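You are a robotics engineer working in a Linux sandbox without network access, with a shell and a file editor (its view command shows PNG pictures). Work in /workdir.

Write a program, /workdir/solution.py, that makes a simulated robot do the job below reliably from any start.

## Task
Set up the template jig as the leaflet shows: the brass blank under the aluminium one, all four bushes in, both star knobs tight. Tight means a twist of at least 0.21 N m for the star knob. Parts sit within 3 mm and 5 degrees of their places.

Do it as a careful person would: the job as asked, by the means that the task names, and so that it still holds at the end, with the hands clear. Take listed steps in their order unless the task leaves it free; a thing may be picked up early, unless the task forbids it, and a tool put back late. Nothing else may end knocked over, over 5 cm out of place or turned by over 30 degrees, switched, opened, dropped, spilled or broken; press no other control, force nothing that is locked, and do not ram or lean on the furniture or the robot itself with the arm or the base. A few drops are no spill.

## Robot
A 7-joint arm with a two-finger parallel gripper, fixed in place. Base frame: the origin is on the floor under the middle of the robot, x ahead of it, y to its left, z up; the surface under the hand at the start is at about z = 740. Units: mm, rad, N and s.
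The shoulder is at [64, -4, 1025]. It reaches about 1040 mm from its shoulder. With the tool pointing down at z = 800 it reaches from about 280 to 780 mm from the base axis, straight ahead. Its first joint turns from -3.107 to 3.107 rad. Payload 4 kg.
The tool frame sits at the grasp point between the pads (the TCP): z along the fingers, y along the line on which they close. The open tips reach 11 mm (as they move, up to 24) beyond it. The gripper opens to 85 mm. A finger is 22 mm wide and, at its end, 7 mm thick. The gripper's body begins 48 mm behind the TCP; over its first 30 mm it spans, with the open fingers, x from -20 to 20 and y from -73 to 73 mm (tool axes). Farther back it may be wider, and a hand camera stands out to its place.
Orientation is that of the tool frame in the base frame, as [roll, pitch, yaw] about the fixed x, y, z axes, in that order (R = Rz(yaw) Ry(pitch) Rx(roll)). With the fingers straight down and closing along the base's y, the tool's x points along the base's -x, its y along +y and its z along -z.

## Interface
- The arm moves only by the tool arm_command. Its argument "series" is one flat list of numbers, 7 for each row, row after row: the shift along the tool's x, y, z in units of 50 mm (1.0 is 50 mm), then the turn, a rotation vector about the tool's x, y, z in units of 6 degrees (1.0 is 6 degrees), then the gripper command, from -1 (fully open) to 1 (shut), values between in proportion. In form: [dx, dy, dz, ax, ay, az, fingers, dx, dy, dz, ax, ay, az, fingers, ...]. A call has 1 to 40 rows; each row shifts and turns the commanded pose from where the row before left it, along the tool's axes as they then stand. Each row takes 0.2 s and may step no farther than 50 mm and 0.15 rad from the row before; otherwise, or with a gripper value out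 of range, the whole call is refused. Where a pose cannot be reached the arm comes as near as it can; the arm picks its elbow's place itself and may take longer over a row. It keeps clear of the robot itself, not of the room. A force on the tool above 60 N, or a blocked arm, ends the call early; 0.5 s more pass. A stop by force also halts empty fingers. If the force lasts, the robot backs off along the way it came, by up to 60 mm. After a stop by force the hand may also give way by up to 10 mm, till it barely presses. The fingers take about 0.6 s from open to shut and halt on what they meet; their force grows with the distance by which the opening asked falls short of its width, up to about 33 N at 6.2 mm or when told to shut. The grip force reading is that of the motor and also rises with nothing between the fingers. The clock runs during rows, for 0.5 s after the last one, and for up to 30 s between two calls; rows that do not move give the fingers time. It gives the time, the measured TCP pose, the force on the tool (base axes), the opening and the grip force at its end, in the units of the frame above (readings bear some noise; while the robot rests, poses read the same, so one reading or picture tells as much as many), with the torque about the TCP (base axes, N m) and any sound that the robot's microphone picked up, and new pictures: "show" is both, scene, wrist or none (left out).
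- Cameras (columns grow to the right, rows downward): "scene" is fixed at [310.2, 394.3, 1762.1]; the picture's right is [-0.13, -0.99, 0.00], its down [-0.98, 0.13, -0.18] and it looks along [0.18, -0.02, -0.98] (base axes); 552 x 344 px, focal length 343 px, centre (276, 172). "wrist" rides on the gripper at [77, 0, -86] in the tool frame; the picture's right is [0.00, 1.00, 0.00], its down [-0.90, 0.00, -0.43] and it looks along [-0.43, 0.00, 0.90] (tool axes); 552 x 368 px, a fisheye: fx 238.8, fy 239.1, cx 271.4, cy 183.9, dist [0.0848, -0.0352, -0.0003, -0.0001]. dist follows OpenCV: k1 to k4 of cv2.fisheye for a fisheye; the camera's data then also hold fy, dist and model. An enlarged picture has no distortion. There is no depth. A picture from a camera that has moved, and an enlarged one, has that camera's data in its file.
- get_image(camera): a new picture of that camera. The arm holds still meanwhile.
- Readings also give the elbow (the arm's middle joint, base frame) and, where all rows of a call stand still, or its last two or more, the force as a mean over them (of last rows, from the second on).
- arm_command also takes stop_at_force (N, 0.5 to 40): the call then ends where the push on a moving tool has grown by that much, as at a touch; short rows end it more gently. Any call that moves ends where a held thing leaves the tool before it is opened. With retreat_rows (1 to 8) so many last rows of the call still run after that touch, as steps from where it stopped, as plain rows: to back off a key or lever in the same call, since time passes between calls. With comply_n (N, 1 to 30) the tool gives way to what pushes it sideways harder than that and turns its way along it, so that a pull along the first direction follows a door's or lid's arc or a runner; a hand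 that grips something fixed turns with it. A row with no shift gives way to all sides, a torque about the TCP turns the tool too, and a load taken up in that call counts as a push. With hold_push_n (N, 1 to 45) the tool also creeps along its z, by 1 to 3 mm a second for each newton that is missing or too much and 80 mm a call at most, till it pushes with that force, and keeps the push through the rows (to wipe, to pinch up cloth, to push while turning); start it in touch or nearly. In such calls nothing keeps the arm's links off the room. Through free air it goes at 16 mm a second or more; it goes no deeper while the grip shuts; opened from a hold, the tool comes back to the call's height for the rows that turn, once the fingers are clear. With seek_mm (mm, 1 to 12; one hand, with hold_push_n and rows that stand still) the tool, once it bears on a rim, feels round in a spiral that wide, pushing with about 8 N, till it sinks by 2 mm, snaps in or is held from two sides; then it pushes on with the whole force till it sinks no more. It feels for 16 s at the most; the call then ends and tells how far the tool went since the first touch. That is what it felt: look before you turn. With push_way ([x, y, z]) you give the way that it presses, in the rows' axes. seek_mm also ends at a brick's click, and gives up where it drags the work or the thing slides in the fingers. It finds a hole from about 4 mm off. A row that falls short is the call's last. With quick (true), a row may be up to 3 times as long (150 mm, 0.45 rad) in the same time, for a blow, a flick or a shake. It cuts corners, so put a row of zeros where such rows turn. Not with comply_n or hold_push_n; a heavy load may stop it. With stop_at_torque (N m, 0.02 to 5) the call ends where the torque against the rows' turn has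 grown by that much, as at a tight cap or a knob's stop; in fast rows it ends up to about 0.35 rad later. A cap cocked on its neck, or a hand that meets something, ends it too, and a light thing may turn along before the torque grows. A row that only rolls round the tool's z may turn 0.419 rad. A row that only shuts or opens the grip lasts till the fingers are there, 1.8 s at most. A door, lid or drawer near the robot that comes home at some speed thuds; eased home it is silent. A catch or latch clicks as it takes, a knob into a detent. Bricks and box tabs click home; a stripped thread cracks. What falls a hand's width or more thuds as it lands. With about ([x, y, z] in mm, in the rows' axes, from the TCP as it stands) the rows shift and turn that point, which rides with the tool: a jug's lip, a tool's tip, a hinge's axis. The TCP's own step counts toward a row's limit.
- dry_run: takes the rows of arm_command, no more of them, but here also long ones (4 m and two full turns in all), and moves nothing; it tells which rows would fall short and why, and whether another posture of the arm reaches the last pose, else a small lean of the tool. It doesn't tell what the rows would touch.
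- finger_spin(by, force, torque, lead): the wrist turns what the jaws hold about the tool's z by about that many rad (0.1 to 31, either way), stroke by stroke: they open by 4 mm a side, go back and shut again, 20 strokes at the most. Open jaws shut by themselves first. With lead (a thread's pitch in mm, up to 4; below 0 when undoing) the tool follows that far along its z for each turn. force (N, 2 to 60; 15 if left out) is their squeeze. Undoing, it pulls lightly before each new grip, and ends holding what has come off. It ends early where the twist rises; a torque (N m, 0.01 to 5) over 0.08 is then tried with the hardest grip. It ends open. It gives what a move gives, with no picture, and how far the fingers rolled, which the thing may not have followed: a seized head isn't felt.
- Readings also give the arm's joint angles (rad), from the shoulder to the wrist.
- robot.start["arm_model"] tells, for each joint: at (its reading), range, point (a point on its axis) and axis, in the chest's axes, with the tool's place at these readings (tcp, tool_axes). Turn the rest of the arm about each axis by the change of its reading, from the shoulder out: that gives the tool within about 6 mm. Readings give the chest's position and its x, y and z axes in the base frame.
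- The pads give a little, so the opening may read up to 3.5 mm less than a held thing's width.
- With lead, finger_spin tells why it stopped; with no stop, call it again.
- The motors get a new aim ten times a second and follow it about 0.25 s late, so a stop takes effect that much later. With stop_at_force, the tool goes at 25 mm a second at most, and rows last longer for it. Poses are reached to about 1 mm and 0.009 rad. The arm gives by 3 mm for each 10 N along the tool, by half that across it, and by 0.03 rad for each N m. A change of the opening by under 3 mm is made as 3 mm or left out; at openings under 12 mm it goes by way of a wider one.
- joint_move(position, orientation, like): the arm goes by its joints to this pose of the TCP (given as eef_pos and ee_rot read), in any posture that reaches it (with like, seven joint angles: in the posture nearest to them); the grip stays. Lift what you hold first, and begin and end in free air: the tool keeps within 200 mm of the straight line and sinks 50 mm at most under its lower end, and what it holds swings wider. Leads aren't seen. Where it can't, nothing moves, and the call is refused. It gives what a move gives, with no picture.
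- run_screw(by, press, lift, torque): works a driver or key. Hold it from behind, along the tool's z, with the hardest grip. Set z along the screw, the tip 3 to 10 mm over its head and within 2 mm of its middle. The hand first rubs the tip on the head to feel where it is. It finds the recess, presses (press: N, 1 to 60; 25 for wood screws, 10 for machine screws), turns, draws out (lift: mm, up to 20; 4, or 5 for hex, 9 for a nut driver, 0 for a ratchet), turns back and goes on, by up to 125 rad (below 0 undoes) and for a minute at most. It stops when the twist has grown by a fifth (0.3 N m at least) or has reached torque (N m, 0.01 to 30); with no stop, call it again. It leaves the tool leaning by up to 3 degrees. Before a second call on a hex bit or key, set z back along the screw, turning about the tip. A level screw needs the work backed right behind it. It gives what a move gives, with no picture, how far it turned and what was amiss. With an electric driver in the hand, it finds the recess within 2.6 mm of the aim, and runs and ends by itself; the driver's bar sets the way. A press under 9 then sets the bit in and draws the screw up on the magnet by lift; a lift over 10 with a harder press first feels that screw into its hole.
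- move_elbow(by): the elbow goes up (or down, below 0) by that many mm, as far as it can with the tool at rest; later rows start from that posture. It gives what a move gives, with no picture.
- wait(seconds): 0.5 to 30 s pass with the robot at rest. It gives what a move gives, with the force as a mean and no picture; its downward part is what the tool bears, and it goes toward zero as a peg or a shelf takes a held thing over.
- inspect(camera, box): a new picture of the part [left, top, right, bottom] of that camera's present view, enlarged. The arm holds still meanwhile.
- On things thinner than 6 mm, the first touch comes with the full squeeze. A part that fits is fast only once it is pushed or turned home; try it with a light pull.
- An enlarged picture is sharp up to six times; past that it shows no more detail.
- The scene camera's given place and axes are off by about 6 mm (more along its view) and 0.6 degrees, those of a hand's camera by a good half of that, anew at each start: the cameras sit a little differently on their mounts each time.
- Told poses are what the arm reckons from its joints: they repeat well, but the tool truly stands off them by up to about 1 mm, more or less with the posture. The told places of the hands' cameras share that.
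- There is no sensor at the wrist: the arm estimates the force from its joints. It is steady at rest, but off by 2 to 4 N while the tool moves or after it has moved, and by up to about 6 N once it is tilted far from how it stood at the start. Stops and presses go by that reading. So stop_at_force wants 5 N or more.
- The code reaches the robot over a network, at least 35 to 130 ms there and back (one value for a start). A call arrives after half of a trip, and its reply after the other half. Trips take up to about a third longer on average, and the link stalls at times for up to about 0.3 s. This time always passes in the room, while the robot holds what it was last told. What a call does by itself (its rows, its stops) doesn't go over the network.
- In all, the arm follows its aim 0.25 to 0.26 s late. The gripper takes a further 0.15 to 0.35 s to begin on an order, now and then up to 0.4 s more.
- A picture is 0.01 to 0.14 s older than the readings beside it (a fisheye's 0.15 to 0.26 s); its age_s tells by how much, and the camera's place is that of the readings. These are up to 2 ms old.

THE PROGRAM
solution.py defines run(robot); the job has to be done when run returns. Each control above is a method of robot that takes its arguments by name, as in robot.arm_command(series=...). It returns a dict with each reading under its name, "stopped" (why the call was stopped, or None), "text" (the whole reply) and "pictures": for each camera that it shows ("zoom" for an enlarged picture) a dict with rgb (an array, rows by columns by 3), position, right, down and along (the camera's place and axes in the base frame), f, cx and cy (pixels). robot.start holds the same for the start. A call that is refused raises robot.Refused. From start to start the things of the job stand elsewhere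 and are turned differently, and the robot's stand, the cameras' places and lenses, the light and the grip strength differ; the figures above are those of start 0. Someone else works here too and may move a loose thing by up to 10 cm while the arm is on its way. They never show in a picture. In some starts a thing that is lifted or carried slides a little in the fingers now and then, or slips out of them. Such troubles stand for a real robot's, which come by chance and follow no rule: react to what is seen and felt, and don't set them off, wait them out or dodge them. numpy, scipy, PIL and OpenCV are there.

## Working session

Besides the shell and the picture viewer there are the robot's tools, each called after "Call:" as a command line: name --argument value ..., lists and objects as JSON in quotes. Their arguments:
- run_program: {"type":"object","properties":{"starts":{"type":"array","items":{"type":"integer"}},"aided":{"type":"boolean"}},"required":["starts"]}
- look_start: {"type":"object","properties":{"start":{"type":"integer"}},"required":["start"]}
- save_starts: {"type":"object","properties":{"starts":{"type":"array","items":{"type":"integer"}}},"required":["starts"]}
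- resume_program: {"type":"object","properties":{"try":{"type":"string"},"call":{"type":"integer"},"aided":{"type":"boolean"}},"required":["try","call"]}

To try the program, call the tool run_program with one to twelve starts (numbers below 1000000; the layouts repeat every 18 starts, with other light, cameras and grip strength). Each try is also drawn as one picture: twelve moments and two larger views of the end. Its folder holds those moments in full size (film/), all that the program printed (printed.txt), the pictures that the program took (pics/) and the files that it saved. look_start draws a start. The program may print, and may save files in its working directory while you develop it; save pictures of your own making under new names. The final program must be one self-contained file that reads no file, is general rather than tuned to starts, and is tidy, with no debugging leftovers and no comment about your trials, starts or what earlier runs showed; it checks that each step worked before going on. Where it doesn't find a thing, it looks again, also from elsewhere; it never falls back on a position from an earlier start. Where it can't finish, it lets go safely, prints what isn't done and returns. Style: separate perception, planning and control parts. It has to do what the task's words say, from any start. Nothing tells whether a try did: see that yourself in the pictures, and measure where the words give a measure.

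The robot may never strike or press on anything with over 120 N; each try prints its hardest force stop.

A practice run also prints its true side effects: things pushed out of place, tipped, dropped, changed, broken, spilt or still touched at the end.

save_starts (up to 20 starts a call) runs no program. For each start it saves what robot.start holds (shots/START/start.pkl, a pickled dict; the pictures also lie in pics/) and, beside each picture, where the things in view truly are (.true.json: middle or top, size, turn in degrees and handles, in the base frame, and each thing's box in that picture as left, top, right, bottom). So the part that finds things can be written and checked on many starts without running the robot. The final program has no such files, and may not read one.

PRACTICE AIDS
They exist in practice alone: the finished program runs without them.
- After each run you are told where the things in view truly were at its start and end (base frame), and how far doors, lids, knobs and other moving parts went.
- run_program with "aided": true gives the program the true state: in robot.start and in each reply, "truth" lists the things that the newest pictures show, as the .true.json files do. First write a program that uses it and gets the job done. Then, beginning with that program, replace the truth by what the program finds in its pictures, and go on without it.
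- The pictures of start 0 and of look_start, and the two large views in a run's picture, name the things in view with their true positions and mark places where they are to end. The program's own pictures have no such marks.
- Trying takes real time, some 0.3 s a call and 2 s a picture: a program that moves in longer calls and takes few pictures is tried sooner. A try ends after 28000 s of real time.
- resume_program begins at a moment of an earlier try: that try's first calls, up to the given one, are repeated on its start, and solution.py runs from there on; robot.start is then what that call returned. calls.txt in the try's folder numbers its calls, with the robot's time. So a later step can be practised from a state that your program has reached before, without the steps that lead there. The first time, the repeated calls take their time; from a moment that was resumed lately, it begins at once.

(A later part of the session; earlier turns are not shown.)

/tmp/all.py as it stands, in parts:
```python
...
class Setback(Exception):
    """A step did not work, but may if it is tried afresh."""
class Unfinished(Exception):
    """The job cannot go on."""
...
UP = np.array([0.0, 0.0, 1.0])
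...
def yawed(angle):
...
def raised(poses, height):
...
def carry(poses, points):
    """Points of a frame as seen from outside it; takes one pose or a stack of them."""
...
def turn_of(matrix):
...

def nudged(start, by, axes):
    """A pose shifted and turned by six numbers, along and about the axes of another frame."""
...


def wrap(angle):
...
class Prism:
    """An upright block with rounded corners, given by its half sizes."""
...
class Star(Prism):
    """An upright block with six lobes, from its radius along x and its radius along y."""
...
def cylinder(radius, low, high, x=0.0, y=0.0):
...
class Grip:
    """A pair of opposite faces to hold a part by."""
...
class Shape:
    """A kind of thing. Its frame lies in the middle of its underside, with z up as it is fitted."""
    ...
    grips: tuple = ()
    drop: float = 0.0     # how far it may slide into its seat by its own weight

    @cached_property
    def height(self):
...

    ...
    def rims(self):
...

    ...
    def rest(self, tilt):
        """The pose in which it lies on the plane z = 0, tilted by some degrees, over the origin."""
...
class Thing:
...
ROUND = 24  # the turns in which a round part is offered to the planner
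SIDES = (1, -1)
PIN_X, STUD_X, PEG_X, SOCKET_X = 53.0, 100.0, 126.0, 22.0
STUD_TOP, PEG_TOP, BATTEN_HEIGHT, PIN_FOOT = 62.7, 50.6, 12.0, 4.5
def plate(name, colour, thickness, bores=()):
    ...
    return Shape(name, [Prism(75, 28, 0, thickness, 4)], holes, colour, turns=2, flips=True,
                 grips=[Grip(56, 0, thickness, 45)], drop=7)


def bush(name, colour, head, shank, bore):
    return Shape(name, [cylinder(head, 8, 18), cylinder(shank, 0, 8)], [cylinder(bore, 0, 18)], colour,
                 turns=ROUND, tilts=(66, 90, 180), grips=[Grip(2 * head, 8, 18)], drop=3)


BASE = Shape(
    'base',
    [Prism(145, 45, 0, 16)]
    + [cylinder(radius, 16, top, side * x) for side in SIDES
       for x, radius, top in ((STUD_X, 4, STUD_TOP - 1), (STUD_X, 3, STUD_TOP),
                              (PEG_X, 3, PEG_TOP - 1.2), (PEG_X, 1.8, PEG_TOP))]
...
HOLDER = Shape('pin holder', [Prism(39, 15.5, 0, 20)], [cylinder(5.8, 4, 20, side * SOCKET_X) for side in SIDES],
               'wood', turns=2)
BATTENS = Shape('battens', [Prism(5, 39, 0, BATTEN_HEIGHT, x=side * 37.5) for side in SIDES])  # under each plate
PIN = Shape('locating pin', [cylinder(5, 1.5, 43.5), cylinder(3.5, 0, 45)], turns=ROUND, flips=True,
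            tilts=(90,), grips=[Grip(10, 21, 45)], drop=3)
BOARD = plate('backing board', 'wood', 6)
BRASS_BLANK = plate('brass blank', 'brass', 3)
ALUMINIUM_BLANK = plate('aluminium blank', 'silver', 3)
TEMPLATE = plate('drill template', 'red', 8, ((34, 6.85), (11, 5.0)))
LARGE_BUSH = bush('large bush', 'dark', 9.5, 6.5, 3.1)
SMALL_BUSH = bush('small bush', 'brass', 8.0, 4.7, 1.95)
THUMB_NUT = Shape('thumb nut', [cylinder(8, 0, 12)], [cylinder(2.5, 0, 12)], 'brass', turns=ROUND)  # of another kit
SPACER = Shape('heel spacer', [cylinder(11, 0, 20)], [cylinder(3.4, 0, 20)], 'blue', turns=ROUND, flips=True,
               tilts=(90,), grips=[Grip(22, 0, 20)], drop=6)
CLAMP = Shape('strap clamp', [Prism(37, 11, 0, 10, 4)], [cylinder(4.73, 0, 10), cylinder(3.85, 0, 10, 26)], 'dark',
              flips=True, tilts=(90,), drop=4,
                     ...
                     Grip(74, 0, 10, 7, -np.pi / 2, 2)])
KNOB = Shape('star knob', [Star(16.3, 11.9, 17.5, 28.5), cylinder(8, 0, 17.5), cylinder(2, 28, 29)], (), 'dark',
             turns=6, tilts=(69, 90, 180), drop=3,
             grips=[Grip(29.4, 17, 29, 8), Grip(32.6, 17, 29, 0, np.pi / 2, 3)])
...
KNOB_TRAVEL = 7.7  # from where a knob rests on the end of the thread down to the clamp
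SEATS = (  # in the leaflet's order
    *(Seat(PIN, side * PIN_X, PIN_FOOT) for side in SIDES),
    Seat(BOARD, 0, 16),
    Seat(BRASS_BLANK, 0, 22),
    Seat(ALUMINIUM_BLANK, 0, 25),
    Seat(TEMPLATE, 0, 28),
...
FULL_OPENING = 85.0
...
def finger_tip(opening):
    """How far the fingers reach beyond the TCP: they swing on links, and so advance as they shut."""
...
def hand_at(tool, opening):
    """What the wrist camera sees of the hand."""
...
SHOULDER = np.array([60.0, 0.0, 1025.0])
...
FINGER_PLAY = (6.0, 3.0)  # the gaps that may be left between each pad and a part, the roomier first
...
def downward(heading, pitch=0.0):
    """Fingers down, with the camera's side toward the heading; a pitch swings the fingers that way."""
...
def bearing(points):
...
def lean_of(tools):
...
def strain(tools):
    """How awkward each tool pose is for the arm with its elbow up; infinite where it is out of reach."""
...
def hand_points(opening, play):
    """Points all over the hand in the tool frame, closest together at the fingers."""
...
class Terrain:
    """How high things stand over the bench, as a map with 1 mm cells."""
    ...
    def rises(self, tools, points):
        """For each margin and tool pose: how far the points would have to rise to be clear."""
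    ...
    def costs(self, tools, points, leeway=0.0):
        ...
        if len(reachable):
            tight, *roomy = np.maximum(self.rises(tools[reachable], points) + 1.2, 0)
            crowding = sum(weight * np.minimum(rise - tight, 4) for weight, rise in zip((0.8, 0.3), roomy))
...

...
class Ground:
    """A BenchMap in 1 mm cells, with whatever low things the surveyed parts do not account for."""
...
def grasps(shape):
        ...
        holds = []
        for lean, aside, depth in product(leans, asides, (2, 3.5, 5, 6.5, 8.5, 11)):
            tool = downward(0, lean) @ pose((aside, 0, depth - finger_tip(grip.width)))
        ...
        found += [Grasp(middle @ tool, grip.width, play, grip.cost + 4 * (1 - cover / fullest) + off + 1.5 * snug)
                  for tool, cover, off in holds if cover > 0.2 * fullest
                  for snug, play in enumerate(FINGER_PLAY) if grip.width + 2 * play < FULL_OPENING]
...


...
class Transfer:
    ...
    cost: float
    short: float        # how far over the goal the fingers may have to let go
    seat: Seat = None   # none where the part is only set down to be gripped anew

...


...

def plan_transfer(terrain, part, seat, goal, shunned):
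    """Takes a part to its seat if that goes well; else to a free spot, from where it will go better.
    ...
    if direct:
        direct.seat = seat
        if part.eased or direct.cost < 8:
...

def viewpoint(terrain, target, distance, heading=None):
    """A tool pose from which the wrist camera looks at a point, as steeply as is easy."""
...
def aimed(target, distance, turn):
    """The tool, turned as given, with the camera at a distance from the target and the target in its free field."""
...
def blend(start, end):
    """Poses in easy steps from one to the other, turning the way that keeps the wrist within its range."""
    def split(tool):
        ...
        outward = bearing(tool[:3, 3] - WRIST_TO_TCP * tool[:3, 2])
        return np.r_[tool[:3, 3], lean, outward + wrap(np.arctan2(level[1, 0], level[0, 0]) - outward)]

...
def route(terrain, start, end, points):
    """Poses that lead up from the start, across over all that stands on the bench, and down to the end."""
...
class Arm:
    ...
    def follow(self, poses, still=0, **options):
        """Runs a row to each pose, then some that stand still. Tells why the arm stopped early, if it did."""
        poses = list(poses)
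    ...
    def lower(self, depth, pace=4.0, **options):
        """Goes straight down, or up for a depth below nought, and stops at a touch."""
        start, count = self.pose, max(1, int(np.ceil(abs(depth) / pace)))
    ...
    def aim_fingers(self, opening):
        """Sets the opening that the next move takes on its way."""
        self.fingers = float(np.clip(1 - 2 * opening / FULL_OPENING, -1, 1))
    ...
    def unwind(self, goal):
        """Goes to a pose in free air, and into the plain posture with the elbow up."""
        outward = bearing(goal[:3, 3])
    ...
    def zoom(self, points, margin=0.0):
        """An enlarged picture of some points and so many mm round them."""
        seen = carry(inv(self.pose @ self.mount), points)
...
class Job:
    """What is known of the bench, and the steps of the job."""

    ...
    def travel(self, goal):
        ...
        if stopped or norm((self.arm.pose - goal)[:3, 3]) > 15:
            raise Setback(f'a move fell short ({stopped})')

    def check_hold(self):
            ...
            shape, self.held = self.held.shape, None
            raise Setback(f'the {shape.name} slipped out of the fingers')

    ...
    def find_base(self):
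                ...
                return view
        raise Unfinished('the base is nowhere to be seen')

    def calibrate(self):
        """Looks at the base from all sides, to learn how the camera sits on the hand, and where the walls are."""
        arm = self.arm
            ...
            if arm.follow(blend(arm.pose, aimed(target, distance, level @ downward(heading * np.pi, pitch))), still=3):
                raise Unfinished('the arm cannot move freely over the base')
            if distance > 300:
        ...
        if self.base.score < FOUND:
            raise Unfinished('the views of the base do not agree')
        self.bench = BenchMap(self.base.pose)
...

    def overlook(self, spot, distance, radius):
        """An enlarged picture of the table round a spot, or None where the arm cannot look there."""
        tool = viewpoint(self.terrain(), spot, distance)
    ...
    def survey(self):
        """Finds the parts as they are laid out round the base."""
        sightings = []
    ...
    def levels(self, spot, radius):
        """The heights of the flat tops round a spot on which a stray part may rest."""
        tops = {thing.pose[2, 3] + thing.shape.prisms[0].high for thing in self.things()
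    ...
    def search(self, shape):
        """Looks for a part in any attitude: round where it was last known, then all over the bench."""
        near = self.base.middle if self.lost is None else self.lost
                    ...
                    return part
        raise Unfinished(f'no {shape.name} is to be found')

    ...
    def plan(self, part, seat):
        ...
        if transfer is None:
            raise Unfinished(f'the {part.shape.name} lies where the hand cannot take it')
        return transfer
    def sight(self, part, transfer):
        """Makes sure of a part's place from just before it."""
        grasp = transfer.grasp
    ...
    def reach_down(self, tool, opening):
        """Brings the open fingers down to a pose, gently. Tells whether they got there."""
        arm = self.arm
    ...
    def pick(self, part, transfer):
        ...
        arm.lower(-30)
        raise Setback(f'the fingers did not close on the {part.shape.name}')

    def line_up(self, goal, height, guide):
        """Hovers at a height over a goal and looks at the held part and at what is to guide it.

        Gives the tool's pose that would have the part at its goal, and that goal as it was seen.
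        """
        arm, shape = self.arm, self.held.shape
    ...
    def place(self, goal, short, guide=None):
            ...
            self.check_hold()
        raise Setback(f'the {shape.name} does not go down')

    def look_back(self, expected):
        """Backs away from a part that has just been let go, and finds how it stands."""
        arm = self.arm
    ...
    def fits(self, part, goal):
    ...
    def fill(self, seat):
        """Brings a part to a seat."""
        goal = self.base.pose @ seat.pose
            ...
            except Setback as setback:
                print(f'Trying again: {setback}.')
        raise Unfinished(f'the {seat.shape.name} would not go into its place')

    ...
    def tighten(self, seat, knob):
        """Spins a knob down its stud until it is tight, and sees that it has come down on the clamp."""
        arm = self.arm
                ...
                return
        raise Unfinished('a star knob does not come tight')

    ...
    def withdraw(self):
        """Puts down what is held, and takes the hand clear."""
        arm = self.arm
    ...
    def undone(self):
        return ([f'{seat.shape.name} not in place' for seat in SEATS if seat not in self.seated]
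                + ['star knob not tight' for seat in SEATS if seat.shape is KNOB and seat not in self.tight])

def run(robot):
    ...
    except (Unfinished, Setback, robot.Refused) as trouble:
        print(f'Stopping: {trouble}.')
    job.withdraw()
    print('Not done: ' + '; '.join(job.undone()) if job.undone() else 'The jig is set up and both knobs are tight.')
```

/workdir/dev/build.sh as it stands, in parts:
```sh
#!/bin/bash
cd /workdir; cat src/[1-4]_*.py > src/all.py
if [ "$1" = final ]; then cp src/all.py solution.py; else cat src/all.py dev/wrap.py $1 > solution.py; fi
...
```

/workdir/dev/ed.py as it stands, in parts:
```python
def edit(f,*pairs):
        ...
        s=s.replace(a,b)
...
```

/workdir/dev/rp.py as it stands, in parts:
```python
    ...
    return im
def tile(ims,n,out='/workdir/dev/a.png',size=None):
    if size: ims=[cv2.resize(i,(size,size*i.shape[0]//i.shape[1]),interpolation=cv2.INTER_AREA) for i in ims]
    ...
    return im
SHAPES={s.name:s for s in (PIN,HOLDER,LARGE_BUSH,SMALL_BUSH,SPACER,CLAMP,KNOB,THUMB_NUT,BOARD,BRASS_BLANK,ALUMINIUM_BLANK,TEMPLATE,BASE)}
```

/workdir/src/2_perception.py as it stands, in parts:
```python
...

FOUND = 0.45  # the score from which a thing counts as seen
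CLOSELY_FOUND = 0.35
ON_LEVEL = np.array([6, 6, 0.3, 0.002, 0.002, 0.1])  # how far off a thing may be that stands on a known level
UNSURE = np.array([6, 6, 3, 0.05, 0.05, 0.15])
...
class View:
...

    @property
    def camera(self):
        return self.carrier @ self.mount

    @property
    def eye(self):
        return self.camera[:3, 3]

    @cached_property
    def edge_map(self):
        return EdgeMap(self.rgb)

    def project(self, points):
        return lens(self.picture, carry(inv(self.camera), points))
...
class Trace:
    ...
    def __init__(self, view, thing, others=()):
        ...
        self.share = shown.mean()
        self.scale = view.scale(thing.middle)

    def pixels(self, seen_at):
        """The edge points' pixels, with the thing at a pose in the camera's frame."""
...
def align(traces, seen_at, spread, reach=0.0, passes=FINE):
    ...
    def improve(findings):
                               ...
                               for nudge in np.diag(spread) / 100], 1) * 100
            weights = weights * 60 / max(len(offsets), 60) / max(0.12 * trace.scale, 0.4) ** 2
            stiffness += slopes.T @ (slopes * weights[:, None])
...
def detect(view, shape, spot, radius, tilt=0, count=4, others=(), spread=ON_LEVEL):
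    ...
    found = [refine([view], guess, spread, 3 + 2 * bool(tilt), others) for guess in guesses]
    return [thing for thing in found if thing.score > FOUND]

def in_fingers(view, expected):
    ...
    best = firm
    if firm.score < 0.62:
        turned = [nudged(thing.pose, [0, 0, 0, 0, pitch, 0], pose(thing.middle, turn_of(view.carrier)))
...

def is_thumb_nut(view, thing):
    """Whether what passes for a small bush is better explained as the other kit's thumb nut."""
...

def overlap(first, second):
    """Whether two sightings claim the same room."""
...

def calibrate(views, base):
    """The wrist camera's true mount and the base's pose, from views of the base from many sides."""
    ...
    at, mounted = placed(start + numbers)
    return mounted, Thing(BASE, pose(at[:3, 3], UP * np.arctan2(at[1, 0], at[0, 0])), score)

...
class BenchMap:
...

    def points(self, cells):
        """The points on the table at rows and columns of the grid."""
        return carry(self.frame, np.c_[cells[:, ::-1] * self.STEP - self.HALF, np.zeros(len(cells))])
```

```bash
cd /workdir; python3 - <<'E'
import pickle,re,collections,glob
C=collections.Counter()
for f in glob.glob('/workdir/runs/016*/log.pkl'):
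  for i,(n,k,o) in enumerate(pickle.load(open(f,'rb'))):
    if o.get('stopped'): C[re.sub(r'\d+','N',o['stopped'])]+=1
    for key in o: C['key '+key]+=0
for k,v in C.items(): print(v,k)
E
grep -h -i "twist\|spin" runs/01[1-4]*/printed.txt | cut -c1-330 | tail -8
```

```text
0 key stopped
0 key text
0 key t
0 key eef_pos
0 key ee_rot
0 key force
0 key ft_torque
0 key opening
0 key grasp_force
0 key joint angles
0 key elbow
0 key chest position
0 key chest axes
0 key pictures
0 key arm_model
0 key taken
0 key joints allow a turn about the tool's z of
0 key mean force
0 key 1.48 times; it has an f, cx and cy of its own
0 key 1.14 times; it has an f, cx and cy of its own
0 key 1.34 times; it has an f, cx and cy of its own
0 key 1.02 times; it has an f, cx and cy of its own
0 key 1.32 times; it has an f, cx and cy of its own
0 key 1.63 times; it has an f, cx and cy of its own
0 key 1.64 times; it has an f, cx and cy of its own
0 key 1.65 times; it has an f, cx and cy of its own
0 key 6.89 times; it has an f, cx and cy of its own
0 key 2.83 times; it has an f, cx and cy of its own
22 stopped in row N: the force on the tool changed by as much as was asked; the commanded pose now lies on the row's line, as far along as the tool got
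0 key stopped in row 5
0 key stopped in row 4
2 stopped in row N: it sank and bears again, or is held from two sides; the commanded pose is now the measured one
0 key the tool went since the first touch
0 key stopped in row 3
0 key 6.30 times; it has an f, cx and cy of its own
0 key 7.90 times; it has an f, cx and cy of its own
1 stopped in row N: the held thing left the tool; the commanded pose is now the measured one
0 key stopped in row 14
0 key 1.67 times; it has an f, cx and cy of its own
0 key 5.98 times; it has an f, cx and cy of its own
0 key 5.83 times; it has an f, cx and cy of its own
0 key 6.90 times; it has an f, cx and cy of its own
0 key 2.85 times; it has an f, cx and cy of its own
0 key 6.70 times; it has an f, cx and cy of its own
0 key 2.42 times; it has an f, cx and cy of its own
0 key 2.03 times; it has an f, cx and cy of its own
0 key 2.41 times; it has an f, cx and cy of its own
0 key 1.50 times; it has an f, cx and cy of its own
0 key stopped in row 12
0 key 2.05 times; it has an f, cx and cy of its own
0 key 2.43 times; it has an f, cx and cy of its own
0 key 1.49 times; it has an f, cx and cy of its own
0 key stopped in row 11
0 key 2.04 times; it has an f, cx and cy of its own
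0 key 2.36 times; it has an f, cx and cy of its own
0 key 1.43 times; it has an f, cx and cy of its own
0 key 1.97 times; it has an f, cx and cy of its own
0 key 8.03 times; it has an f, cx and cy of its own
0 key 3.18 times; it has an f, cx and cy of its own
0 key 3.23 times; it has an f, cx and cy of its own
0 key 7.07 times; it has an f, cx and cy of its own
0 key 1.03 times; it has an f, cx and cy of its own
0 key 1.15 times; it has an f, cx and cy of its own
0 key 2.90 times; it has an f, cx and cy of its own
0 key 6.37 times; it has an f, cx and cy of its own
0 key 8.15 times; it has an f, cx and cy of its own
0 key 3.30 times; it has an f, cx and cy of its own
0 key 7.15 times; it has an f, cx and cy of its own
0 key 1.53 times; it has an f, cx and cy of its own
0 key stopped in row 13
0 key 2.45 times; it has an f, cx and cy of its own
0 key 1.54 times; it has an f, cx and cy of its own
0 key 2.08 times; it has an f, cx and cy of its own
0 key 2.65 times; it has an f, cx and cy of its own
0 key 1.70 times; it has an f, cx and cy of its own
0 key 2.28 times; it has an f, cx and cy of its own
0 key 2.29 times; it has an f, cx and cy of its own
0 key 1.69 times; it has an f, cx and cy of its own
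0 key 2.27 times; it has an f, cx and cy of its own
0 key 1.47 times; it has an f, cx and cy of its own
0 key 6.97 times; it has an f, cx and cy of its own
0 key 2.89 times; it has an f, cx and cy of its own
0 key 6.38 times; it has an f, cx and cy of its own
0 key 2.88 times; it has an f, cx and cy of its own
0 key 6.36 times; it has an f, cx and cy of its own
0 key 2.44 times; it has an f, cx and cy of its own
0 key 1.52 times; it has an f, cx and cy of its own
0 key 2.49 times; it has an f, cx and cy of its own
0 key 2.07 times; it has an f, cx and cy of its own
0 key 2.66 times; it has an f, cx and cy of its own
0 key 2.38 times; it has an f, cx and cy of its own
0 key 1.68 times; it has an f, cx and cy of its own
0 key 2.15 times; it has an f, cx and cy of its own
0 key 2.40 times; it has an f, cx and cy of its own
0 key 1.42 times; it has an f, cx and cy of its own
0 key 1.33 times; it has an f, cx and cy of its own
0 key 1.26 times; it has an f, cx and cy of its own
0 key 2.47 times; it has an f, cx and cy of its own
0 key 1.56 times; it has an f, cx and cy of its own
0 key 2.10 times; it has an f, cx and cy of its own
0 key stopped in row 10
0 key 8.13 times; it has an f, cx and cy of its own
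0 key 3.25 times; it has an f, cx and cy of its own
0 key 3.27 times; it has an f, cx and cy of its own
0 key 6.98 times; it has an f, cx and cy of its own
spin 0.3 530.4 [501.5, 159.9, 827.1] [3.14, 0.003, -0.407] F [-0.9, -0.9, 2.4] T [0.11, -0.2, 0.09] op 44.4 0.0 the twist at the wrist rose to the torque asked for {'mean force': [-0.7, -0.71, 2.2], 'fingers rolled': 0.0, 'strokes': 2}
spin 0.4 542.1 [501.6, 160.0, 827.4] [3.136, 0.005, -0.45] F [0.6, -1.4, 1.5] T [0.08, -0.1, 0.15] op 44.4 0.0 the twist at the wrist rose to the torque asked for {'mean force': [0.13, -1.3, 1.4], 'fingers rolled': 0.017, 'strokes': 2}
spin 0.5 554.6 [501.9, 159.8, 827.5] [3.137, 0.005, -0.536] F [-1.4, -0.4, 2.7] T [-0.19, -0.3, 0.14] op 44.4 0.0 the twist at the wrist rose to the torque asked for {'mean force': [-0.77, 0.02, 2.81], 'fingers rolled': 0.017, 'strokes': 2}
spin 0.7 567.0 [501.9, 159.7, 827.3] [-3.142, 0.007, -0.714] F [-1.6, 0.9, 1.8] T [-0.34, -0.3, 0.05] op 44.4 0.1 the twist at the wrist rose to the torque asked for {'mean force': [-1.68, 0.68, 1.88], 'fingers rolled': 0.017, 'strokes': 2}
```

```bash
cd /workdir; cat > /tmp/e1.py <<'E'
import sys; sys.path.insert(0,'/workdir/dev')
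from ed import *
edit(1,
"""    return Shape(name, [cylinder(head, 8, 18), cylinder(shank, 0, 8)], [cylinder(bore, 0, 18)], colour,
                 turns=ROUND, tilts=(66, 90, 180), grips=[Grip(2 * head, 8, 18)], drop=3)""",
"""    prisms = [cylinder(head, 8, 17.4), cylinder(head - 0.6, 12, 18), cylinder(shank, 1, 8), cylinder(shank - 1, 0, 4)]
    return Shape(name, prisms, [cylinder(bore, 0, 18)], colour, turns=ROUND, tilts=(66, 90, 180),
                 grips=[Grip(2 * head, 8, 18)], drop=3)""",
"9.5, 6.5, 3.1)","9.5, 6.5, 3.4)",
"THUMB_NUT = Shape('thumb nut', [cylinder(8, 0, 12)], [cylinder(2.5, 0, 12)], 'brass', turns=ROUND)  # of another kit\n","",
"[Prism(37, 11, 0, 10, 4)], [cylinder(4.73, 0, 10), cylinder(3.85, 0, 10, 26)]","[Prism(37, 11, 0, 10, 3)], [cylinder(4.73, 0, 10), cylinder(3.7, 0, 10, 26)]",
"[Star(16.3, 11.9, 17.5, 28.5), cylinder(8, 0, 17.5), cylinder(2, 28, 29)]","[Star(16.3, 12.2, 18, 28.7), cylinder(8, 0, 18)]",
"""                 grips=[Grip(56, 0, thickness, 45)], drop=7)""","""                 grips=[Grip(56, 0, thickness, 45)], drop=7, sure=0.65)""",
"""    drop: float = 0.0     # how far it may slide into its seat by its own weight
""","""    drop: float = 0.0     # how far it may slide into its seat by its own weight
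    sure: float = 0.48    # the score from which it counts as seen
""",
"""               'wood', turns=2)""","""               'wood', turns=2, sure=0.4)""",
"""    @property
    def bottom(self):
        return carry(self.pose, self.shape.rims[0])[:, 2].min()
""","""    @property
    def outline(self):
        return carry(self.pose, self.shape.rims[0])

    @property
    def seen(self):
        return self.score > self.shape.sure

    def nearest(self, goal):
        \"\"\"Of the poses that look alike, the one that is turned least from a goal.\"\"\"
        alike = self.pose @ self.shape.symmetries
        return alike[norm(turn_of(inv(goal) @ alike), axis=1).argmin()]
""")
edit(2,
"""FOUND = 0.45  # the score from which a thing counts as seen
CLOSELY_FOUND = 0.35
""","",
"""        self.scale = view.scale(thing.middle)
""","""        self.scale = view.scale(thing.middle)
        self.worth = thing.shape.radius / 2  # so many independent points; neighbours err alike
""",
"weights = weights * 60 / max(len(offsets), 60) /","weights = weights * trace.worth / max(len(offsets), 60) /",
"if thing.score > FOUND]","if thing.seen]",
"if firm.score < 0.62:","if firm.score < 0.68:",
'''    def points(self, cells):
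        """The points on the table at rows and columns of the grid."""
        return carry(self.frame, np.c_[cells[:, ::-1] * self.STEP - self.HALF, np.zeros(len(cells))])
''','')
swap(2,"def is_thumb_nut","def overlap","")
edit(3,"(2, 3.5, 5, 6.5, 8.5, 11)","(0.6, 2, 3.5, 5, 6.5, 8.5, 11)","cover > 0.2 * fullest","cover > 0.12 * fullest",
"points) + 1.2, 0)","points) + 0.8, 0)")
E
python3 /tmp/e1.py; sed -i -e :a -e '/^\n*$/{$d;N;ba' -e '}' src/2_perception.py
cat > src/4_control.py <<'E'


# ========================================================================================= control

TOUCH = 7.0         # N, at which a guarded move stops
PUSH = 13.0         # N, with which a part is pushed along its chamfers
KNOB_TORQUE = 0.45  # N m; about twice what counts as tight
THREAD_LEAD = 1.25
TABLE_LEVEL = 740.0
ATTEMPTS = 10
SURVEY_SPOTS = ((-240, -110), (0, -110), (240, -110), (240, 150), (0, 150), (-240, 150))  # in the base's frame


class Arm:
    """The robot's controls, in terms of poses. Rows are steps from the commanded pose, the aim."""

    def __init__(self, robot):
        self.robot, self.reading, self.fingers = robot, robot.start, -1.0
        self.aim = self.pose
        self.lens = robot.start['pictures']['wrist']
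        self.mount = inv(self.pose) @ camera_pose(self.lens)

    @property
    def pose(self):
        return pose(self.reading['eef_pos'], Rotation.from_euler('xyz', self.reading['ee_rot']).as_rotvec())

    @property
    def opening(self):
        return self.reading['opening']

    def follow(self, poses, still=0, **options):
        """Runs a row to each pose, then some that stand still. Tells why the arm stopped early, if it did."""
        poses = list(poses)
        while poses or still:
            path, poses = [self.aim, *poses[:36]], poses[36:]
            steps = [inv(before) @ after for before, after in zip(path, path[1:])]
            rows = [[*step[:3, 3] / 50, *np.degrees(turn_of(step)) / 6, self.fingers] for step in steps]
            if not poses:
                rows, still = rows + [[0] * 6 + [self.fingers]] * still, 0
            self.reading = self.robot.arm_command(series=np.ravel(rows).tolist(), **options)
            self.aim = self.pose if 'now the measured one' in self.reading['text'] else path[-1]
            if self.reading['stopped']:
                return self.reading['stopped']
        return None

    def go(self, goal):
        return self.follow(blend(self.aim, goal), still=2)

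    def lower(self, depth, force=TOUCH):
        """Goes straight down, or up for a depth below nought, and stops at a touch."""
        start, count = self.aim, max(1, int(np.ceil(abs(depth) / 4)))
        stopped = self.follow([raised(start, -depth * (i + 1) / count) for i in range(count)], 1, stop_at_force=force)
        if stopped:
            self.aim = raised(self.aim, self.pose[2, 3] - self.aim[2, 3])
        return stopped

    def lift(self, height):
        return self.lower(-height, 2 * PUSH)

    def seek(self, radius):
        """Feels round for the hole that the held part has just missed."""
        self.follow([], 3, hold_push_n=10, seek_mm=radius, push_way=(-UP @ self.aim[:3, :3]).tolist())
        self.aim = self.pose

    def spin(self):
        """Turns the knob between the fingers some turns on. Tells whether it has come tight."""
        self.reading = self.robot.finger_spin(by=31, lead=THREAD_LEAD, torque=KNOB_TORQUE, force=20)
        self.aim = self.pose
        return 'twist' in (self.reading['stopped'] or '')

    def aim_fingers(self, opening):
        """Sets the opening that the next move takes on its way."""
        self.fingers = float(np.clip(1 - 2 * opening / FULL_OPENING, -1, 1))

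    def grip(self, opening):
        self.aim_fingers(opening)
        self.follow([], still=1)

    def unwind(self, goal):
        """Goes to a pose in free air, and into the plain posture with the elbow up."""
        outward = bearing(goal[:3, 3])
        plain = [outward, 0.5, 0, 1.5, 0, 1.1, wrap(outward - heading_of(goal))]
        self.reading = self.robot.joint_move(position=goal[:3, 3].tolist(), like=[float(angle) for angle in plain],
                                             orientation=Rotation.from_matrix(goal[:3, :3]).as_euler('xyz').tolist())
        self.aim = self.pose if self.reading['stopped'] else goal
        self.follow([], still=2)

    def view(self, picture):
        return View(picture, self.pose, self.mount, [hand_at(self.pose, self.opening)])

    def look(self):
        return self.view(self.robot.get_image(camera='wrist')['pictures']['wrist'])

    def zoom(self, points, margin=0.0):
        """An enlarged picture of some points and so many mm round them."""
        seen = carry(inv(self.pose @ self.mount), points)
        pixels, size = lens(self.lens, seen), np.array(self.lens['rgb'].shape[1::-1])
        half = np.ptp(pixels, axis=0).max() / 2 + margin * self.lens['f'] / norm(seen, axis=1).mean()
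        half = np.clip(half, 32, size.min() / 2)
        middle = np.clip((pixels.min(0) + pixels.max(0)) / 2, half, size - half)
        box = [int(edge) for edge in (*(middle - half), *(middle + half))]
        return self.view(self.robot.inspect(camera='wrist', box=box)['pictures']['zoom'])

    def scene(self):
        picture = self.robot.get_image(camera='scene')['pictures']['scene']
        return View(picture, camera_pose(picture), np.eye(4))


class Job:
    """What is known of the bench, and the steps of the job."""

    def __init__(self, robot):
        self.arm = Arm(robot)
        self.base = self.bench = self.ground = None
        self.held, self.transfer = None, None  # the part in the fingers, in the tool's frame, and its plan
        self.lost = {}                         # where a missing part of each shape was last known to be
        self.loose, self.fixtures, self.seated, self.tight, self.shunned = [], [], {}, set(), []

    # ---------------------------------------------------------------------------- getting about

    def things(self, without=None):
        return [thing for thing in (self.base, *self.fixtures, *self.seated.values(), *self.loose)
                if thing is not without]

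    def terrain(self, without=None):
        return Terrain(self.ground, self.things(without))

    def travel(self, goal):
        arm = self.arm
        points = hand_points(round(arm.opening), 0)
        if self.held:
            points = np.vstack([points, carry(self.held.pose, self.held.shape.shell)])
        stopped = arm.follow(route(self.terrain(), arm.aim, goal, points), still=2)
        self.check_hold()
        if stopped or norm((arm.pose - goal)[:3, 3]) > 4:
            raise Setback(f'a move fell short ({stopped})')

    def check_hold(self):
        if self.held and self.arm.opening < self.transfer.grasp.width - 6:
            shape = self.held.shape
            self.lost[shape], self.held = carry(self.arm.pose, self.held.middle), None
            raise Setback(f'the {shape.name} slipped out of the fingers')

    def regain_posture(self):
        """Rises over the base, and there undoes whatever twist the arm has got into."""
        home = pose(self.base.middle + UP * 190) @ downward(bearing(self.base.middle))
        self.arm.follow(blend(self.arm.aim, pose(home[:3, 3], turn_of(self.arm.aim))))
        self.arm.unwind(home)

    # ------------------------------------------------------------------------ looking at the bench

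    def find_base(self):
        arm = self.arm
        outward = bearing(arm.pose[:3, 3])
        for swing in (None, 0.0, 0.6, -0.6):
            if swing is not None:  # draw the arm out of the scene camera's way
                arm.unwind(pose(SHOULDER + carry(yawed(outward + swing), [300, 0, 50])) @ downward(outward + swing))
            view = arm.scene()
            guess = propose(view, BASE, 0, np.r_[SHOULDER[:2], TABLE_LEVEL], 800, 1, step=3.0)[0]
            if guess.score < 0.45:
                continue
            facing = yawed(bearing(guess.middle) - np.pi / 2)
            guess.pose = guess.nearest(facing)
            above = aimed(guess.middle, 390, pose(turn=turn_of(guess.pose)) @ downward(np.pi / 2))
            arm.follow(blend(arm.aim, pose(above[:3, 3], turn_of(arm.aim))))
            arm.unwind(above)
            view = arm.look()
            guess = propose(view, BASE, 0, guess.pose[:3, 3], 60, 1)[0]
            if guess.score > 0.55:
                guess.pose = guess.nearest(facing)
                self.base = refine([view], guess, [6, 6, 6, 0.002, 0.002, 0.05], 4, passes=(3, 2, 1))
                return view
        raise Unfinished('the base is nowhere to be seen')

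    def calibrate(self):
        """Looks at the base from all sides, to learn how the camera sits on the hand, and where the walls are."""
        arm = self.arm
        wide, close = [self.find_base()], []
        level = pose(turn=turn_of(self.base.pose))
        for heading, pitch, distance, along in ((0.5, 0.6, 390, 0), (0.5, 0.2, 260, 0), (0, 0.05, 200, 40),
                                                (0, 0.65, 230, 0), (0.5, 0.7, 200, 0), (1, 0.05, 200, -40),
                                                (1, 0.55, 230, 0)):
            target = carry(self.base.pose, [along, 0, 16])
            if arm.follow(blend(arm.aim, aimed(target, distance, level @ downward(heading * np.pi, pitch))), still=3):
                raise Unfinished('the arm cannot move freely over the base')
            if distance > 300:
                wide.append(arm.look())
            else:
                close.append(arm.zoom(self.base.outline, 10))
        arm.mount, self.base = calibrate(close, self.base)
        if not self.base.seen:
            raise Unfinished('the views of the base do not agree')
        self.bench = BenchMap(self.base.pose)
        for view in wide:
            view.mount = arm.mount
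            self.bench.add(view)
        self.ground = Ground(self.bench, [])

    def overlook(self, spot, distance, radius):
        """An enlarged picture of the table round a spot, or None where the arm cannot look there."""
        tool = viewpoint(self.terrain(), spot, distance)
        if tool is None:
            return None
        self.arm.aim_fingers(FULL_OPENING)
        self.travel(tool)
        return self.arm.zoom(spot[None], radius)

    def survey(self):
        """Finds the parts as they are laid out round the base."""
        sightings = []
        for x, y in SURVEY_SPOTS:
            spot = carry(self.base.pose, [x, y, 0])
            view = self.overlook(spot, 340, 180)
            if view:
                self.bench.add(view)
                for shape in {HOLDER, *(seat.shape for seat in SEATS)} - {PIN}:
                    sightings += detect(view, shape, spot + UP * BATTEN_HEIGHT * (shape in PLATES), 190)
        for thing in distinct(sightings, [self.base]):
            (self.fixtures if thing.shape is HOLDER else self.loose).append(thing)
        for holder in self.fixtures[:1]:
            self.loose += [Thing(PIN, holder.pose @ pose((side * SOCKET_X, 0, 4)), holder.score) for side in SIDES]
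        self.fixtures += [Thing(BATTENS, raised(part.pose, -BATTEN_HEIGHT)) for part in self.loose
                          if part.shape in PLATES]
        self.ground = Ground(self.bench, self.loose)

    def levels(self, spot, radius):
        """The heights of the flat tops round a spot on which a stray part may rest."""
        tops = {thing.pose[2, 3] + thing.shape.prisms[0].high for thing in self.things()
                if thing.shape.radius > 30 and norm((thing.middle - spot)[:2]) < thing.shape.radius + 1.5 * radius}
        levels = [self.base.pose[2, 3]]
        for top in sorted(tops | {levels[0] + BATTEN_HEIGHT}):
            if top > levels[-1] + 5:
                levels.append(top)
        return levels

    def confirm(self, guess):
        """A thing's whole pose, from two close views."""
        views = []
        for turn in (-0.9, 0.9):
            tool = viewpoint(self.terrain(), guess.middle, 150 + guess.shape.radius, bearing(guess.middle) + turn)
            if tool is not None:
                self.arm.aim_fingers(FULL_OPENING)
                self.travel(tool)
                views.append(self.arm.zoom(guess.outline, 20))
        return refine(views, guess, ANYHOW, 8, self.things())

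    def search(self, shape):
        """Looks for a part in any attitude: round where it was last known, then all over the bench."""
        near = self.lost.pop(shape, self.base.middle)
        spots = [carry(self.base.pose, [x, y, 0]) for x, y in product((-300, -100, 100, 300), (-160, 20, 200))]
        spots.sort(key=lambda spot: norm(spot - near))
        for spot in [np.r_[near[:2], self.base.pose[2, 3]], *spots]:
            view = self.overlook(spot, 270, 140)
            if not view:
                continue
            guesses = [thing for level in self.levels(spot, 140) for tilt in (0, *shape.tilts)
                       for thing in detect(view, shape, np.r_[spot[:2], level], 140, tilt, 4, self.things(), UNSURE)]
            for guess in distinct(guesses, self.things())[:2]:
                part = self.confirm(guess)
                if part.seen and distinct([part], self.things()):
                    self.loose.append(part)
                    return

    # -------------------------------------------------------------------------------- moving a part

    def choose(self, shape):
        """The loose part of a shape that is nearest to the base; first looks for any that is missing."""
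        def known():
            return [part for part in self.loose if part.shape is shape]

        if len(known()) < sum(seat.shape is shape and seat not in self.seated for seat in SEATS):
            self.search(shape)
        if not known():
            raise Unfinished(f'no {shape.name} is to be found')
        return min(known(), key=lambda part: norm(part.middle - self.base.middle))

    def plan(self, part, goal):
        transfer = plan_transfer(self.terrain(part), part, goal, self.shunned)
        if transfer is None:
            raise Unfinished(f'the {part.shape.name} lies where the hand cannot take it')
        return transfer

    def sight(self, part, transfer):
        """Makes sure of a part's place from just before it."""
        grasp = transfer.grasp
        lookout = transfer.pick @ pose((0, 0, -45 - part.shape.radius / 2))
        points = hand_points(grasp.width, grasp.play)
        self.arm.aim_fingers(grasp.width + 2 * grasp.play)
        self.travel(raised(lookout, np.clip(self.terrain().rises(lookout[None], points)[0, 0] + 10, 0, 40)))
        seen = refine([self.arm.zoom(part.outline, 15)], part, ON_LEVEL, 8, self.things(part))
        if not seen.seen:
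            self.loose.remove(part)
            self.lost[part.shape] = part.middle
            raise Setback(f'the {part.shape.name} is not where it was seen')
        part.pose = seen.pose

    def reach_down(self, tool, opening):
        """Brings the open fingers down to a pose, gently. Tells whether they got there."""
        arm = self.arm
        lowest = carry(tool, hand_points(round(opening), 0))[:, 2].min() - self.base.pose[2, 3]
        height = max(KNOB.height + 6 - lowest, 28)
        arm.aim_fingers(opening)
        self.travel(raised(tool, height))
        arm.lower(height)
        return arm.pose[2, 3] - tool[2, 3] < 2.5

    def pick(self, part, transfer):
        arm, grasp = self.arm, transfer.grasp
        opening = grasp.width + 2 * grasp.play
        if self.reach_down(transfer.pick, opening):
            arm.grip(0)
            if abs(arm.opening - grasp.width) < 3.5:
                in_tool = inv(arm.pose) @ transfer.start
                in_tool[1, 3] = inv(grasp.tool)[1, 3]  # the jaws centre what they take
                self.loose.remove(part)
                self.held, self.transfer = Thing(part.shape, in_tool), transfer
                arm.lift(20)
                self.check_hold()
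                return
            arm.grip(opening)
        self.shunned.append(transfer.pick)
        arm.lift(30)
        raise Setback(f'the fingers did not close on the {part.shape.name}')

    def line_up(self, goal, height, guide):
        """Hovers at a height over a goal and looks at the held part and at what is to guide it.

        Gives the tool's pose that would have the part at its goal, and that goal as it was seen.
        """
        arm, shape = self.arm, self.held.shape
        self.travel(raised(goal, height) @ inv(self.held.pose))
        outline = np.vstack([carry(at, shape.rims[0]) for at in (goal, arm.pose @ self.held.pose)])
        view = arm.zoom(outline, 30 if shape.radius < 30 else 15)
        seen = in_fingers(view, self.held)
        if seen.score > 0.4:
            self.held = seen
        if guide:
            others = [Thing(shape, arm.pose @ self.held.pose), *self.things(guide)]
            shown = refine([view], guide, [0.5, 0.5, 0.1, 0.0005, 0.0005, 0.003], 2, others)
            if shown.score > 0.25:
                goal = shown.pose @ inv(guide.pose) @ goal
        return goal @ inv(self.held.pose), goal

    def place(self, goal, short, guide=None):
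        """Puts the held part at its goal, or within `short` over it, lets go and rises. Gives it as expected."""
        arm, shape = self.arm, self.held.shape
        entry = max(self.terrain().rises(goal[None], np.vstack([shape.rims[0], shape.shell]))[0, 0], 0)
        fitted = entry > 6  # whether it has to be threaded into or onto something
        slack = min(short + 2.5, entry - 3) if fitted else 4
        for attempt in range(4):
            tool, seen = self.line_up(goal, entry + 16, guide)
            arm.go(raised(tool, entry + 4))
            arm.lower(entry + 5.5, PUSH if fitted and shape not in PLATES else TOUCH)
            self.check_hold()
            if fitted and arm.pose[2, 3] - tool[2, 3] > slack and (attempt or shape not in PLATES):
                arm.seek(2 + attempt)
                self.check_hold()
            if arm.pose[2, 3] - tool[2, 3] <= slack:
                arm.grip(self.transfer.grasp.width + 2 * FINGER_PLAY[1])
                self.held = None
                arm.lift(25)
                return Thing(shape, seen)
            arm.lift(tool[2, 3] + entry + 10 - arm.pose[2, 3])
            self.check_hold()
        raise Setback(f'the {shape.name} does not go down')

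    def look_back(self, expected):
        """Backs away from a part that has just been let go, and finds how it stands."""
        arm = self.arm
        arm.aim_fingers(min(arm.opening + 20, FULL_OPENING))
        arm.go(raised(arm.aim, 20) @ pose((0, 0, -15)))
        part = refine([arm.zoom(expected.outline, 20)], expected, [1, 1, 2, 0.02, 0.02, 0.08], 4, self.things())
        if not (part.seen and fits(part, expected.pose)):
            part = self.confirm(part if part.seen else expected)
        if not part.seen:
            self.lost[part.shape] = expected.middle
            raise Setback(f'the {part.shape.name} did not stay where it was put')
        self.loose.append(part)
        return part

    def put_back(self):
        self.shunned.append(self.transfer.pick)
        self.look_back(self.place(self.transfer.start, 0))

    def target(self, seat):
        """Where a seat truly is, and the thing that it is part of: the bushes go by the template."""
        if seat.shape in (SMALL_BUSH, LARGE_BUSH):
            under = next(under for under in SEATS if under.shape is TEMPLATE)
            return self.seated[under].pose @ inv(under.pose) @ seat.pose, self.seated[under]
        return self.base.pose @ seat.pose, self.base

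    def fill(self, seat):
        """Brings a part to a seat."""
        goal, guide = self.target(seat)
        self.shunned = []
        for _ in range(ATTEMPTS):
            try:
                if self.held:
                    self.put_back()
                part = self.choose(seat.shape)
                if not fits(part, goal):
                    self.sight(part, self.plan(part, goal))
                    transfer = self.plan(part, goal)
                    self.pick(part, transfer)
                    part = self.look_back(self.place(transfer.goal, transfer.short, guide if transfer.final else None))
                    part.eased = not transfer.final
                if fits(part, goal):
                    self.loose.remove(part)
                    at = np.r_[part.middle[:2], goal[2, 3]]
                    self.seated[seat] = Thing(seat.shape, pose(at, UP * heading_of(part.nearest(goal))))
                    return
            except Setback as setback:
                print(f'Trying again: {setback}.')
        raise Unfinished(f'the {seat.shape.name} would not go into its place')

    # ------------------------------------------------------------------------------------ the job

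    def tighten(self, seat):
        """Spins a knob down its stud until it is tight, and sees that it has come down on the clamp."""
        arm = self.arm
        down = raised(self.base.pose @ seat.pose, -KNOB_TRAVEL)
        for _ in range(3):
            tool = spinning_pose(self.seated[seat])
            twisted = self.reach_down(tool, 44) and any(arm.spin() for _ in range(4))
            arm.grip(44)
            arm.lift(25)
            knob = self.knob_at(down)
            self.regain_posture()
            if knob.seen:
                self.seated[seat] = knob
                if twisted and fits(knob, down):
                    self.tight.add(seat)
                    return
        raise Unfinished('a star knob does not come tight')

    def knob_at(self, down):
        """A knob on its stud, at whatever height and turn it stands."""
        arm = self.arm
        arm.aim_fingers(FULL_OPENING)
        arm.go(raised(arm.aim, 30))
        view = arm.zoom(carry(down, KNOB.rims[0]), 25)
        tries = [Thing(KNOB, raised(down @ yawed(turn), rise))
                 for rise in (0, KNOB_TRAVEL / 2, KNOB_TRAVEL) for turn in np.arange(6) * np.pi / 18]
        others = [thing for thing in self.things() if thing.shape is not KNOB]
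        return max((refine([view], knob, [0.5, 0.5, 2, 0.005, 0.005, 0.1], 2, others) for knob in tries),
                   key=lambda knob: knob.score)

    def assemble(self):
        self.calibrate()
        self.survey()
        for seat in SEATS:
            self.fill(seat)
            if seat.shape is KNOB:
                self.tighten(seat)

    def withdraw(self):
        """Puts down what is held, and takes the hand clear."""
        arm = self.arm
        if self.held:
            try:
                self.put_back()
            except Setback:
                arm.lower(60)
        self.held = None
        arm.grip(min(arm.opening + 10, FULL_OPENING))
        arm.lift(max(TABLE_LEVEL + 180 - arm.pose[2, 3], 1))

    def undone(self):
        return ([f'{seat.shape.name} not in place' for seat in SEATS if seat not in self.seated]
                + ['star knob not tight' for seat in SEATS if seat.shape is KNOB and seat not in self.tight])


def run(robot):
    job = Job(robot)
    try:
        job.assemble()
    except (Unfinished, Setback, robot.Refused) as trouble:
        print(f'Stopping: {trouble}.')
    job.withdraw()
    print('Not done: ' + '; '.join(job.undone()) if job.undone() else 'The jig is set up and both knobs are tight.')
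E
cat > /tmp/e2.py <<'E'
import sys; sys.path.insert(0,'/workdir/dev')
from ed import *
edit(1,"def nudged(","""def heading_of(poses):
    return np.arctan2(poses[..., 1, 0], poses[..., 0, 0])


def nudged(""",
"LARGE_BUSH = bush(","PLATES = (BOARD, BRASS_BLANK, ALUMINIUM_BLANK, TEMPLATE)\nLARGE_BUSH = bush(")
edit(2,"pose(at[:3, 3], UP * np.arctan2(at[1, 0], at[0, 0]))","pose(at[:3, 3], UP * heading_of(at))",
"def overlap(first",'''def fits(part, goal):
    """Whether a part stands at a goal, with some margin to what the job allows."""
    error = inv(goal) @ part.nearest(goal)
    shift = part.middle - carry(goal, UP * part.shape.height / 2)
    turn = turn_of(error)[:2 if part.shape.turns > 2 else 3]  # round parts and knobs may stand turned anyhow
    return norm(shift[:2]) < 2 and abs(shift[2]) < 2.2 and norm(turn) < np.radians(4.5)


def overlap(first''')
edit(3,"    seat: Seat = None   # none where the part is only set down to be gripped anew","    final: bool = False  # whether the goal is its seat; else it is only set down, to be gripped anew",
"    short: float        #","    short: float         #",
"def plan_transfer(terrain, part, seat, goal, shunned):","def plan_transfer(terrain, part, goal, shunned):",
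"direct.seat = seat","direct.final = True",
"wrap(np.arctan2(level[1, 0], level[0, 0]) - outward)","wrap(heading_of(level) - outward)",
"def viewpoint(",'''def spinning_pose(knob):
    """The tool square over a knob that stands on its stud, with the pads on two lobes each."""
    tools = pose(knob.middle, UP * heading_of(knob.pose)) @ KNOB.symmetries
    tools = raised(tools @ downward(0), KNOB.height / 2 - 13 + finger_tip(KNOB.grips[0].width))
    return tools[np.argmin(strain(tools) + np.abs(wrap(heading_of(tools) - bearing(knob.middle))))]


def viewpoint(''')
E
python3 /tmp/e2.py; sed -i 's/,THUMB_NUT//' dev/rp.py
cat > dev/trace.py <<'E'
_TR=open('trace.txt','w') if 'FAKE' not in globals() else sys.stdout
_print=print
def _p(*a): _print(f'#{_n()}',*a,file=_TR,flush=True)
def print(*a):
    _print(*a)
    if 'FAKE' not in globals(): _p(*a)
def _hook(cls, name, show):
    f = getattr(cls, name)
    def g(self, *a, **k):
        out = f(self, *a, **k)
        try: show(self, out, *a, **k)
        except Exception as e: _p('hook', name, repr(e))
        return out
    setattr(cls, name, g)
def _n(): return len(REC.log) - 1 if 'REC' in globals() else FAKE.i
def _d(v): return np.round(np.degrees(v), 1)
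_hook(Job, 'calibrate', lambda s, o: _p('base', s.base.pose[:3, 3], _d(turn_of(s.base.pose))[2], round(s.base.score, 2)))
_hook(Job, 'survey', lambda s, o: _p('survey', ' '.join(f'{t.shape.name[:5]}:{t.score:.2f}' for t in s.loose + s.fixtures if t.score)))
_hook(Job, 'plan', lambda s, t, p, g: setattr(s,'_plan',f'{p.shape.name} at {p.middle} tilt {_d(p.tilt)} cost {t.cost:.1f} lean {_d(lean_of(t.pick))}/{_d(lean_of(t.goal @ t.grasp.tool))} play {t.grasp.play} short {t.short:.1f} {"" if t.final else "ASIDE"}'))
_pick=Job.pick
def _pk2(s,p,t): _p('PICK',s._plan,'sight',s._sight); _pick(s,p,t)
Job.pick=_pk2
_ref=refine
def refine(*a,**k):
    global _LAST
    _LAST=(a[1],_ref(*a,**k)); return _LAST[1]
_hook(Job,'sight',lambda s,o,p,t: setattr(s,'_sight',f'{_LAST[1].score:.2f}'))
_hook(Job, 'look_back', lambda s, o, e: _p(f'  back {o.score:.2f} off {o.middle - e.middle} {_d(turn_of(o.pose @ inv(e.pose)))}'))
def _lu(s,o,g,h,guide): s.arm._g=o[0]; _p(f'  hand {_INF} guide {_LAST[1].score:.2f} {(o[1][:3, 3] - g[:3, 3])[:2]}')
_hook(Job, 'line_up', _lu)
_hook(Job, 'knob_at', lambda s, o, d: _p(f'  knob {o.score:.2f} off {o.pose[:3, 3] - d[:3, 3]}'))
_hook(Job, 'confirm', lambda s, o, g: _p(f'  confirm {g.middle} {g.score:.2f} tilt {_d(g.tilt)} ->', o.middle, round(o.score, 2), _d(o.tilt)))
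_hook(Job, 'overlook', lambda s, o, sp,d,r: d<300 and _p('  overlook',sp,o is not None))
_inf = in_fingers
def in_fingers(view, e):
    global _INF
    o = _inf(view, e); _INF=f'{o.score:.2f} off {o.middle - e.middle} {_d(turn_of(o.pose @ inv(e.pose)))}'; return o
def _low(s, o, depth, force=7):
    if depth>0 and getattr(s,'_g',None) is not None: _p(f'  down {(s.pose - s._g)[:3, 3]} of {depth:.1f} F {s.reading["force"]} {(o or "")[11:18]}'); s._g2=s._g; s._g=None
    elif o: _p(f'  lower {depth:.1f} {o[:50]} F {s.reading["force"]}')
_hook(Arm, 'lower', _low)
_hook(Arm, 'seek', lambda s,o,r: _p(f'  seek {(s.pose - s._g2)[:3, 3]} {s.reading["stopped"][:50]}'))
_hook(Arm, 'spin', lambda s,o: _p(f'  spin {s.pose[:3, 3]} {s.reading.get("fingers rolled")} {str(s.reading["stopped"])[:50]}'))
E
dev/build.sh dev/trace.py; for s in 015_start0; do python3 - <<'E'
exec(open('/workdir/dev/rp.py').read())
FAKE=Fake('019_start0'); exec(open('/workdir/dev/trace.py').read()); job=Job(FAKE)
try: job.assemble()
except (End,Unfinished) as e: print(e)
E
done
```

```text
1570 solution.py
#19 base [501.02 260.08 739.72] -90.0 0.67
#31 survey alumi:0.92 brass:0.88 drill:0.86 backi:0.84 heel :0.79 small:0.76 strap:0.76 small:0.75 large:0.72 star :0.69 star :0.68 heel :0.67 large:0.66 strap:0.57 small:0.50 locat:0.52 locat:0.52 pin h:0.52
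Trying again: a move fell short (None).
diverged at 33: arm_command vs inspect
```

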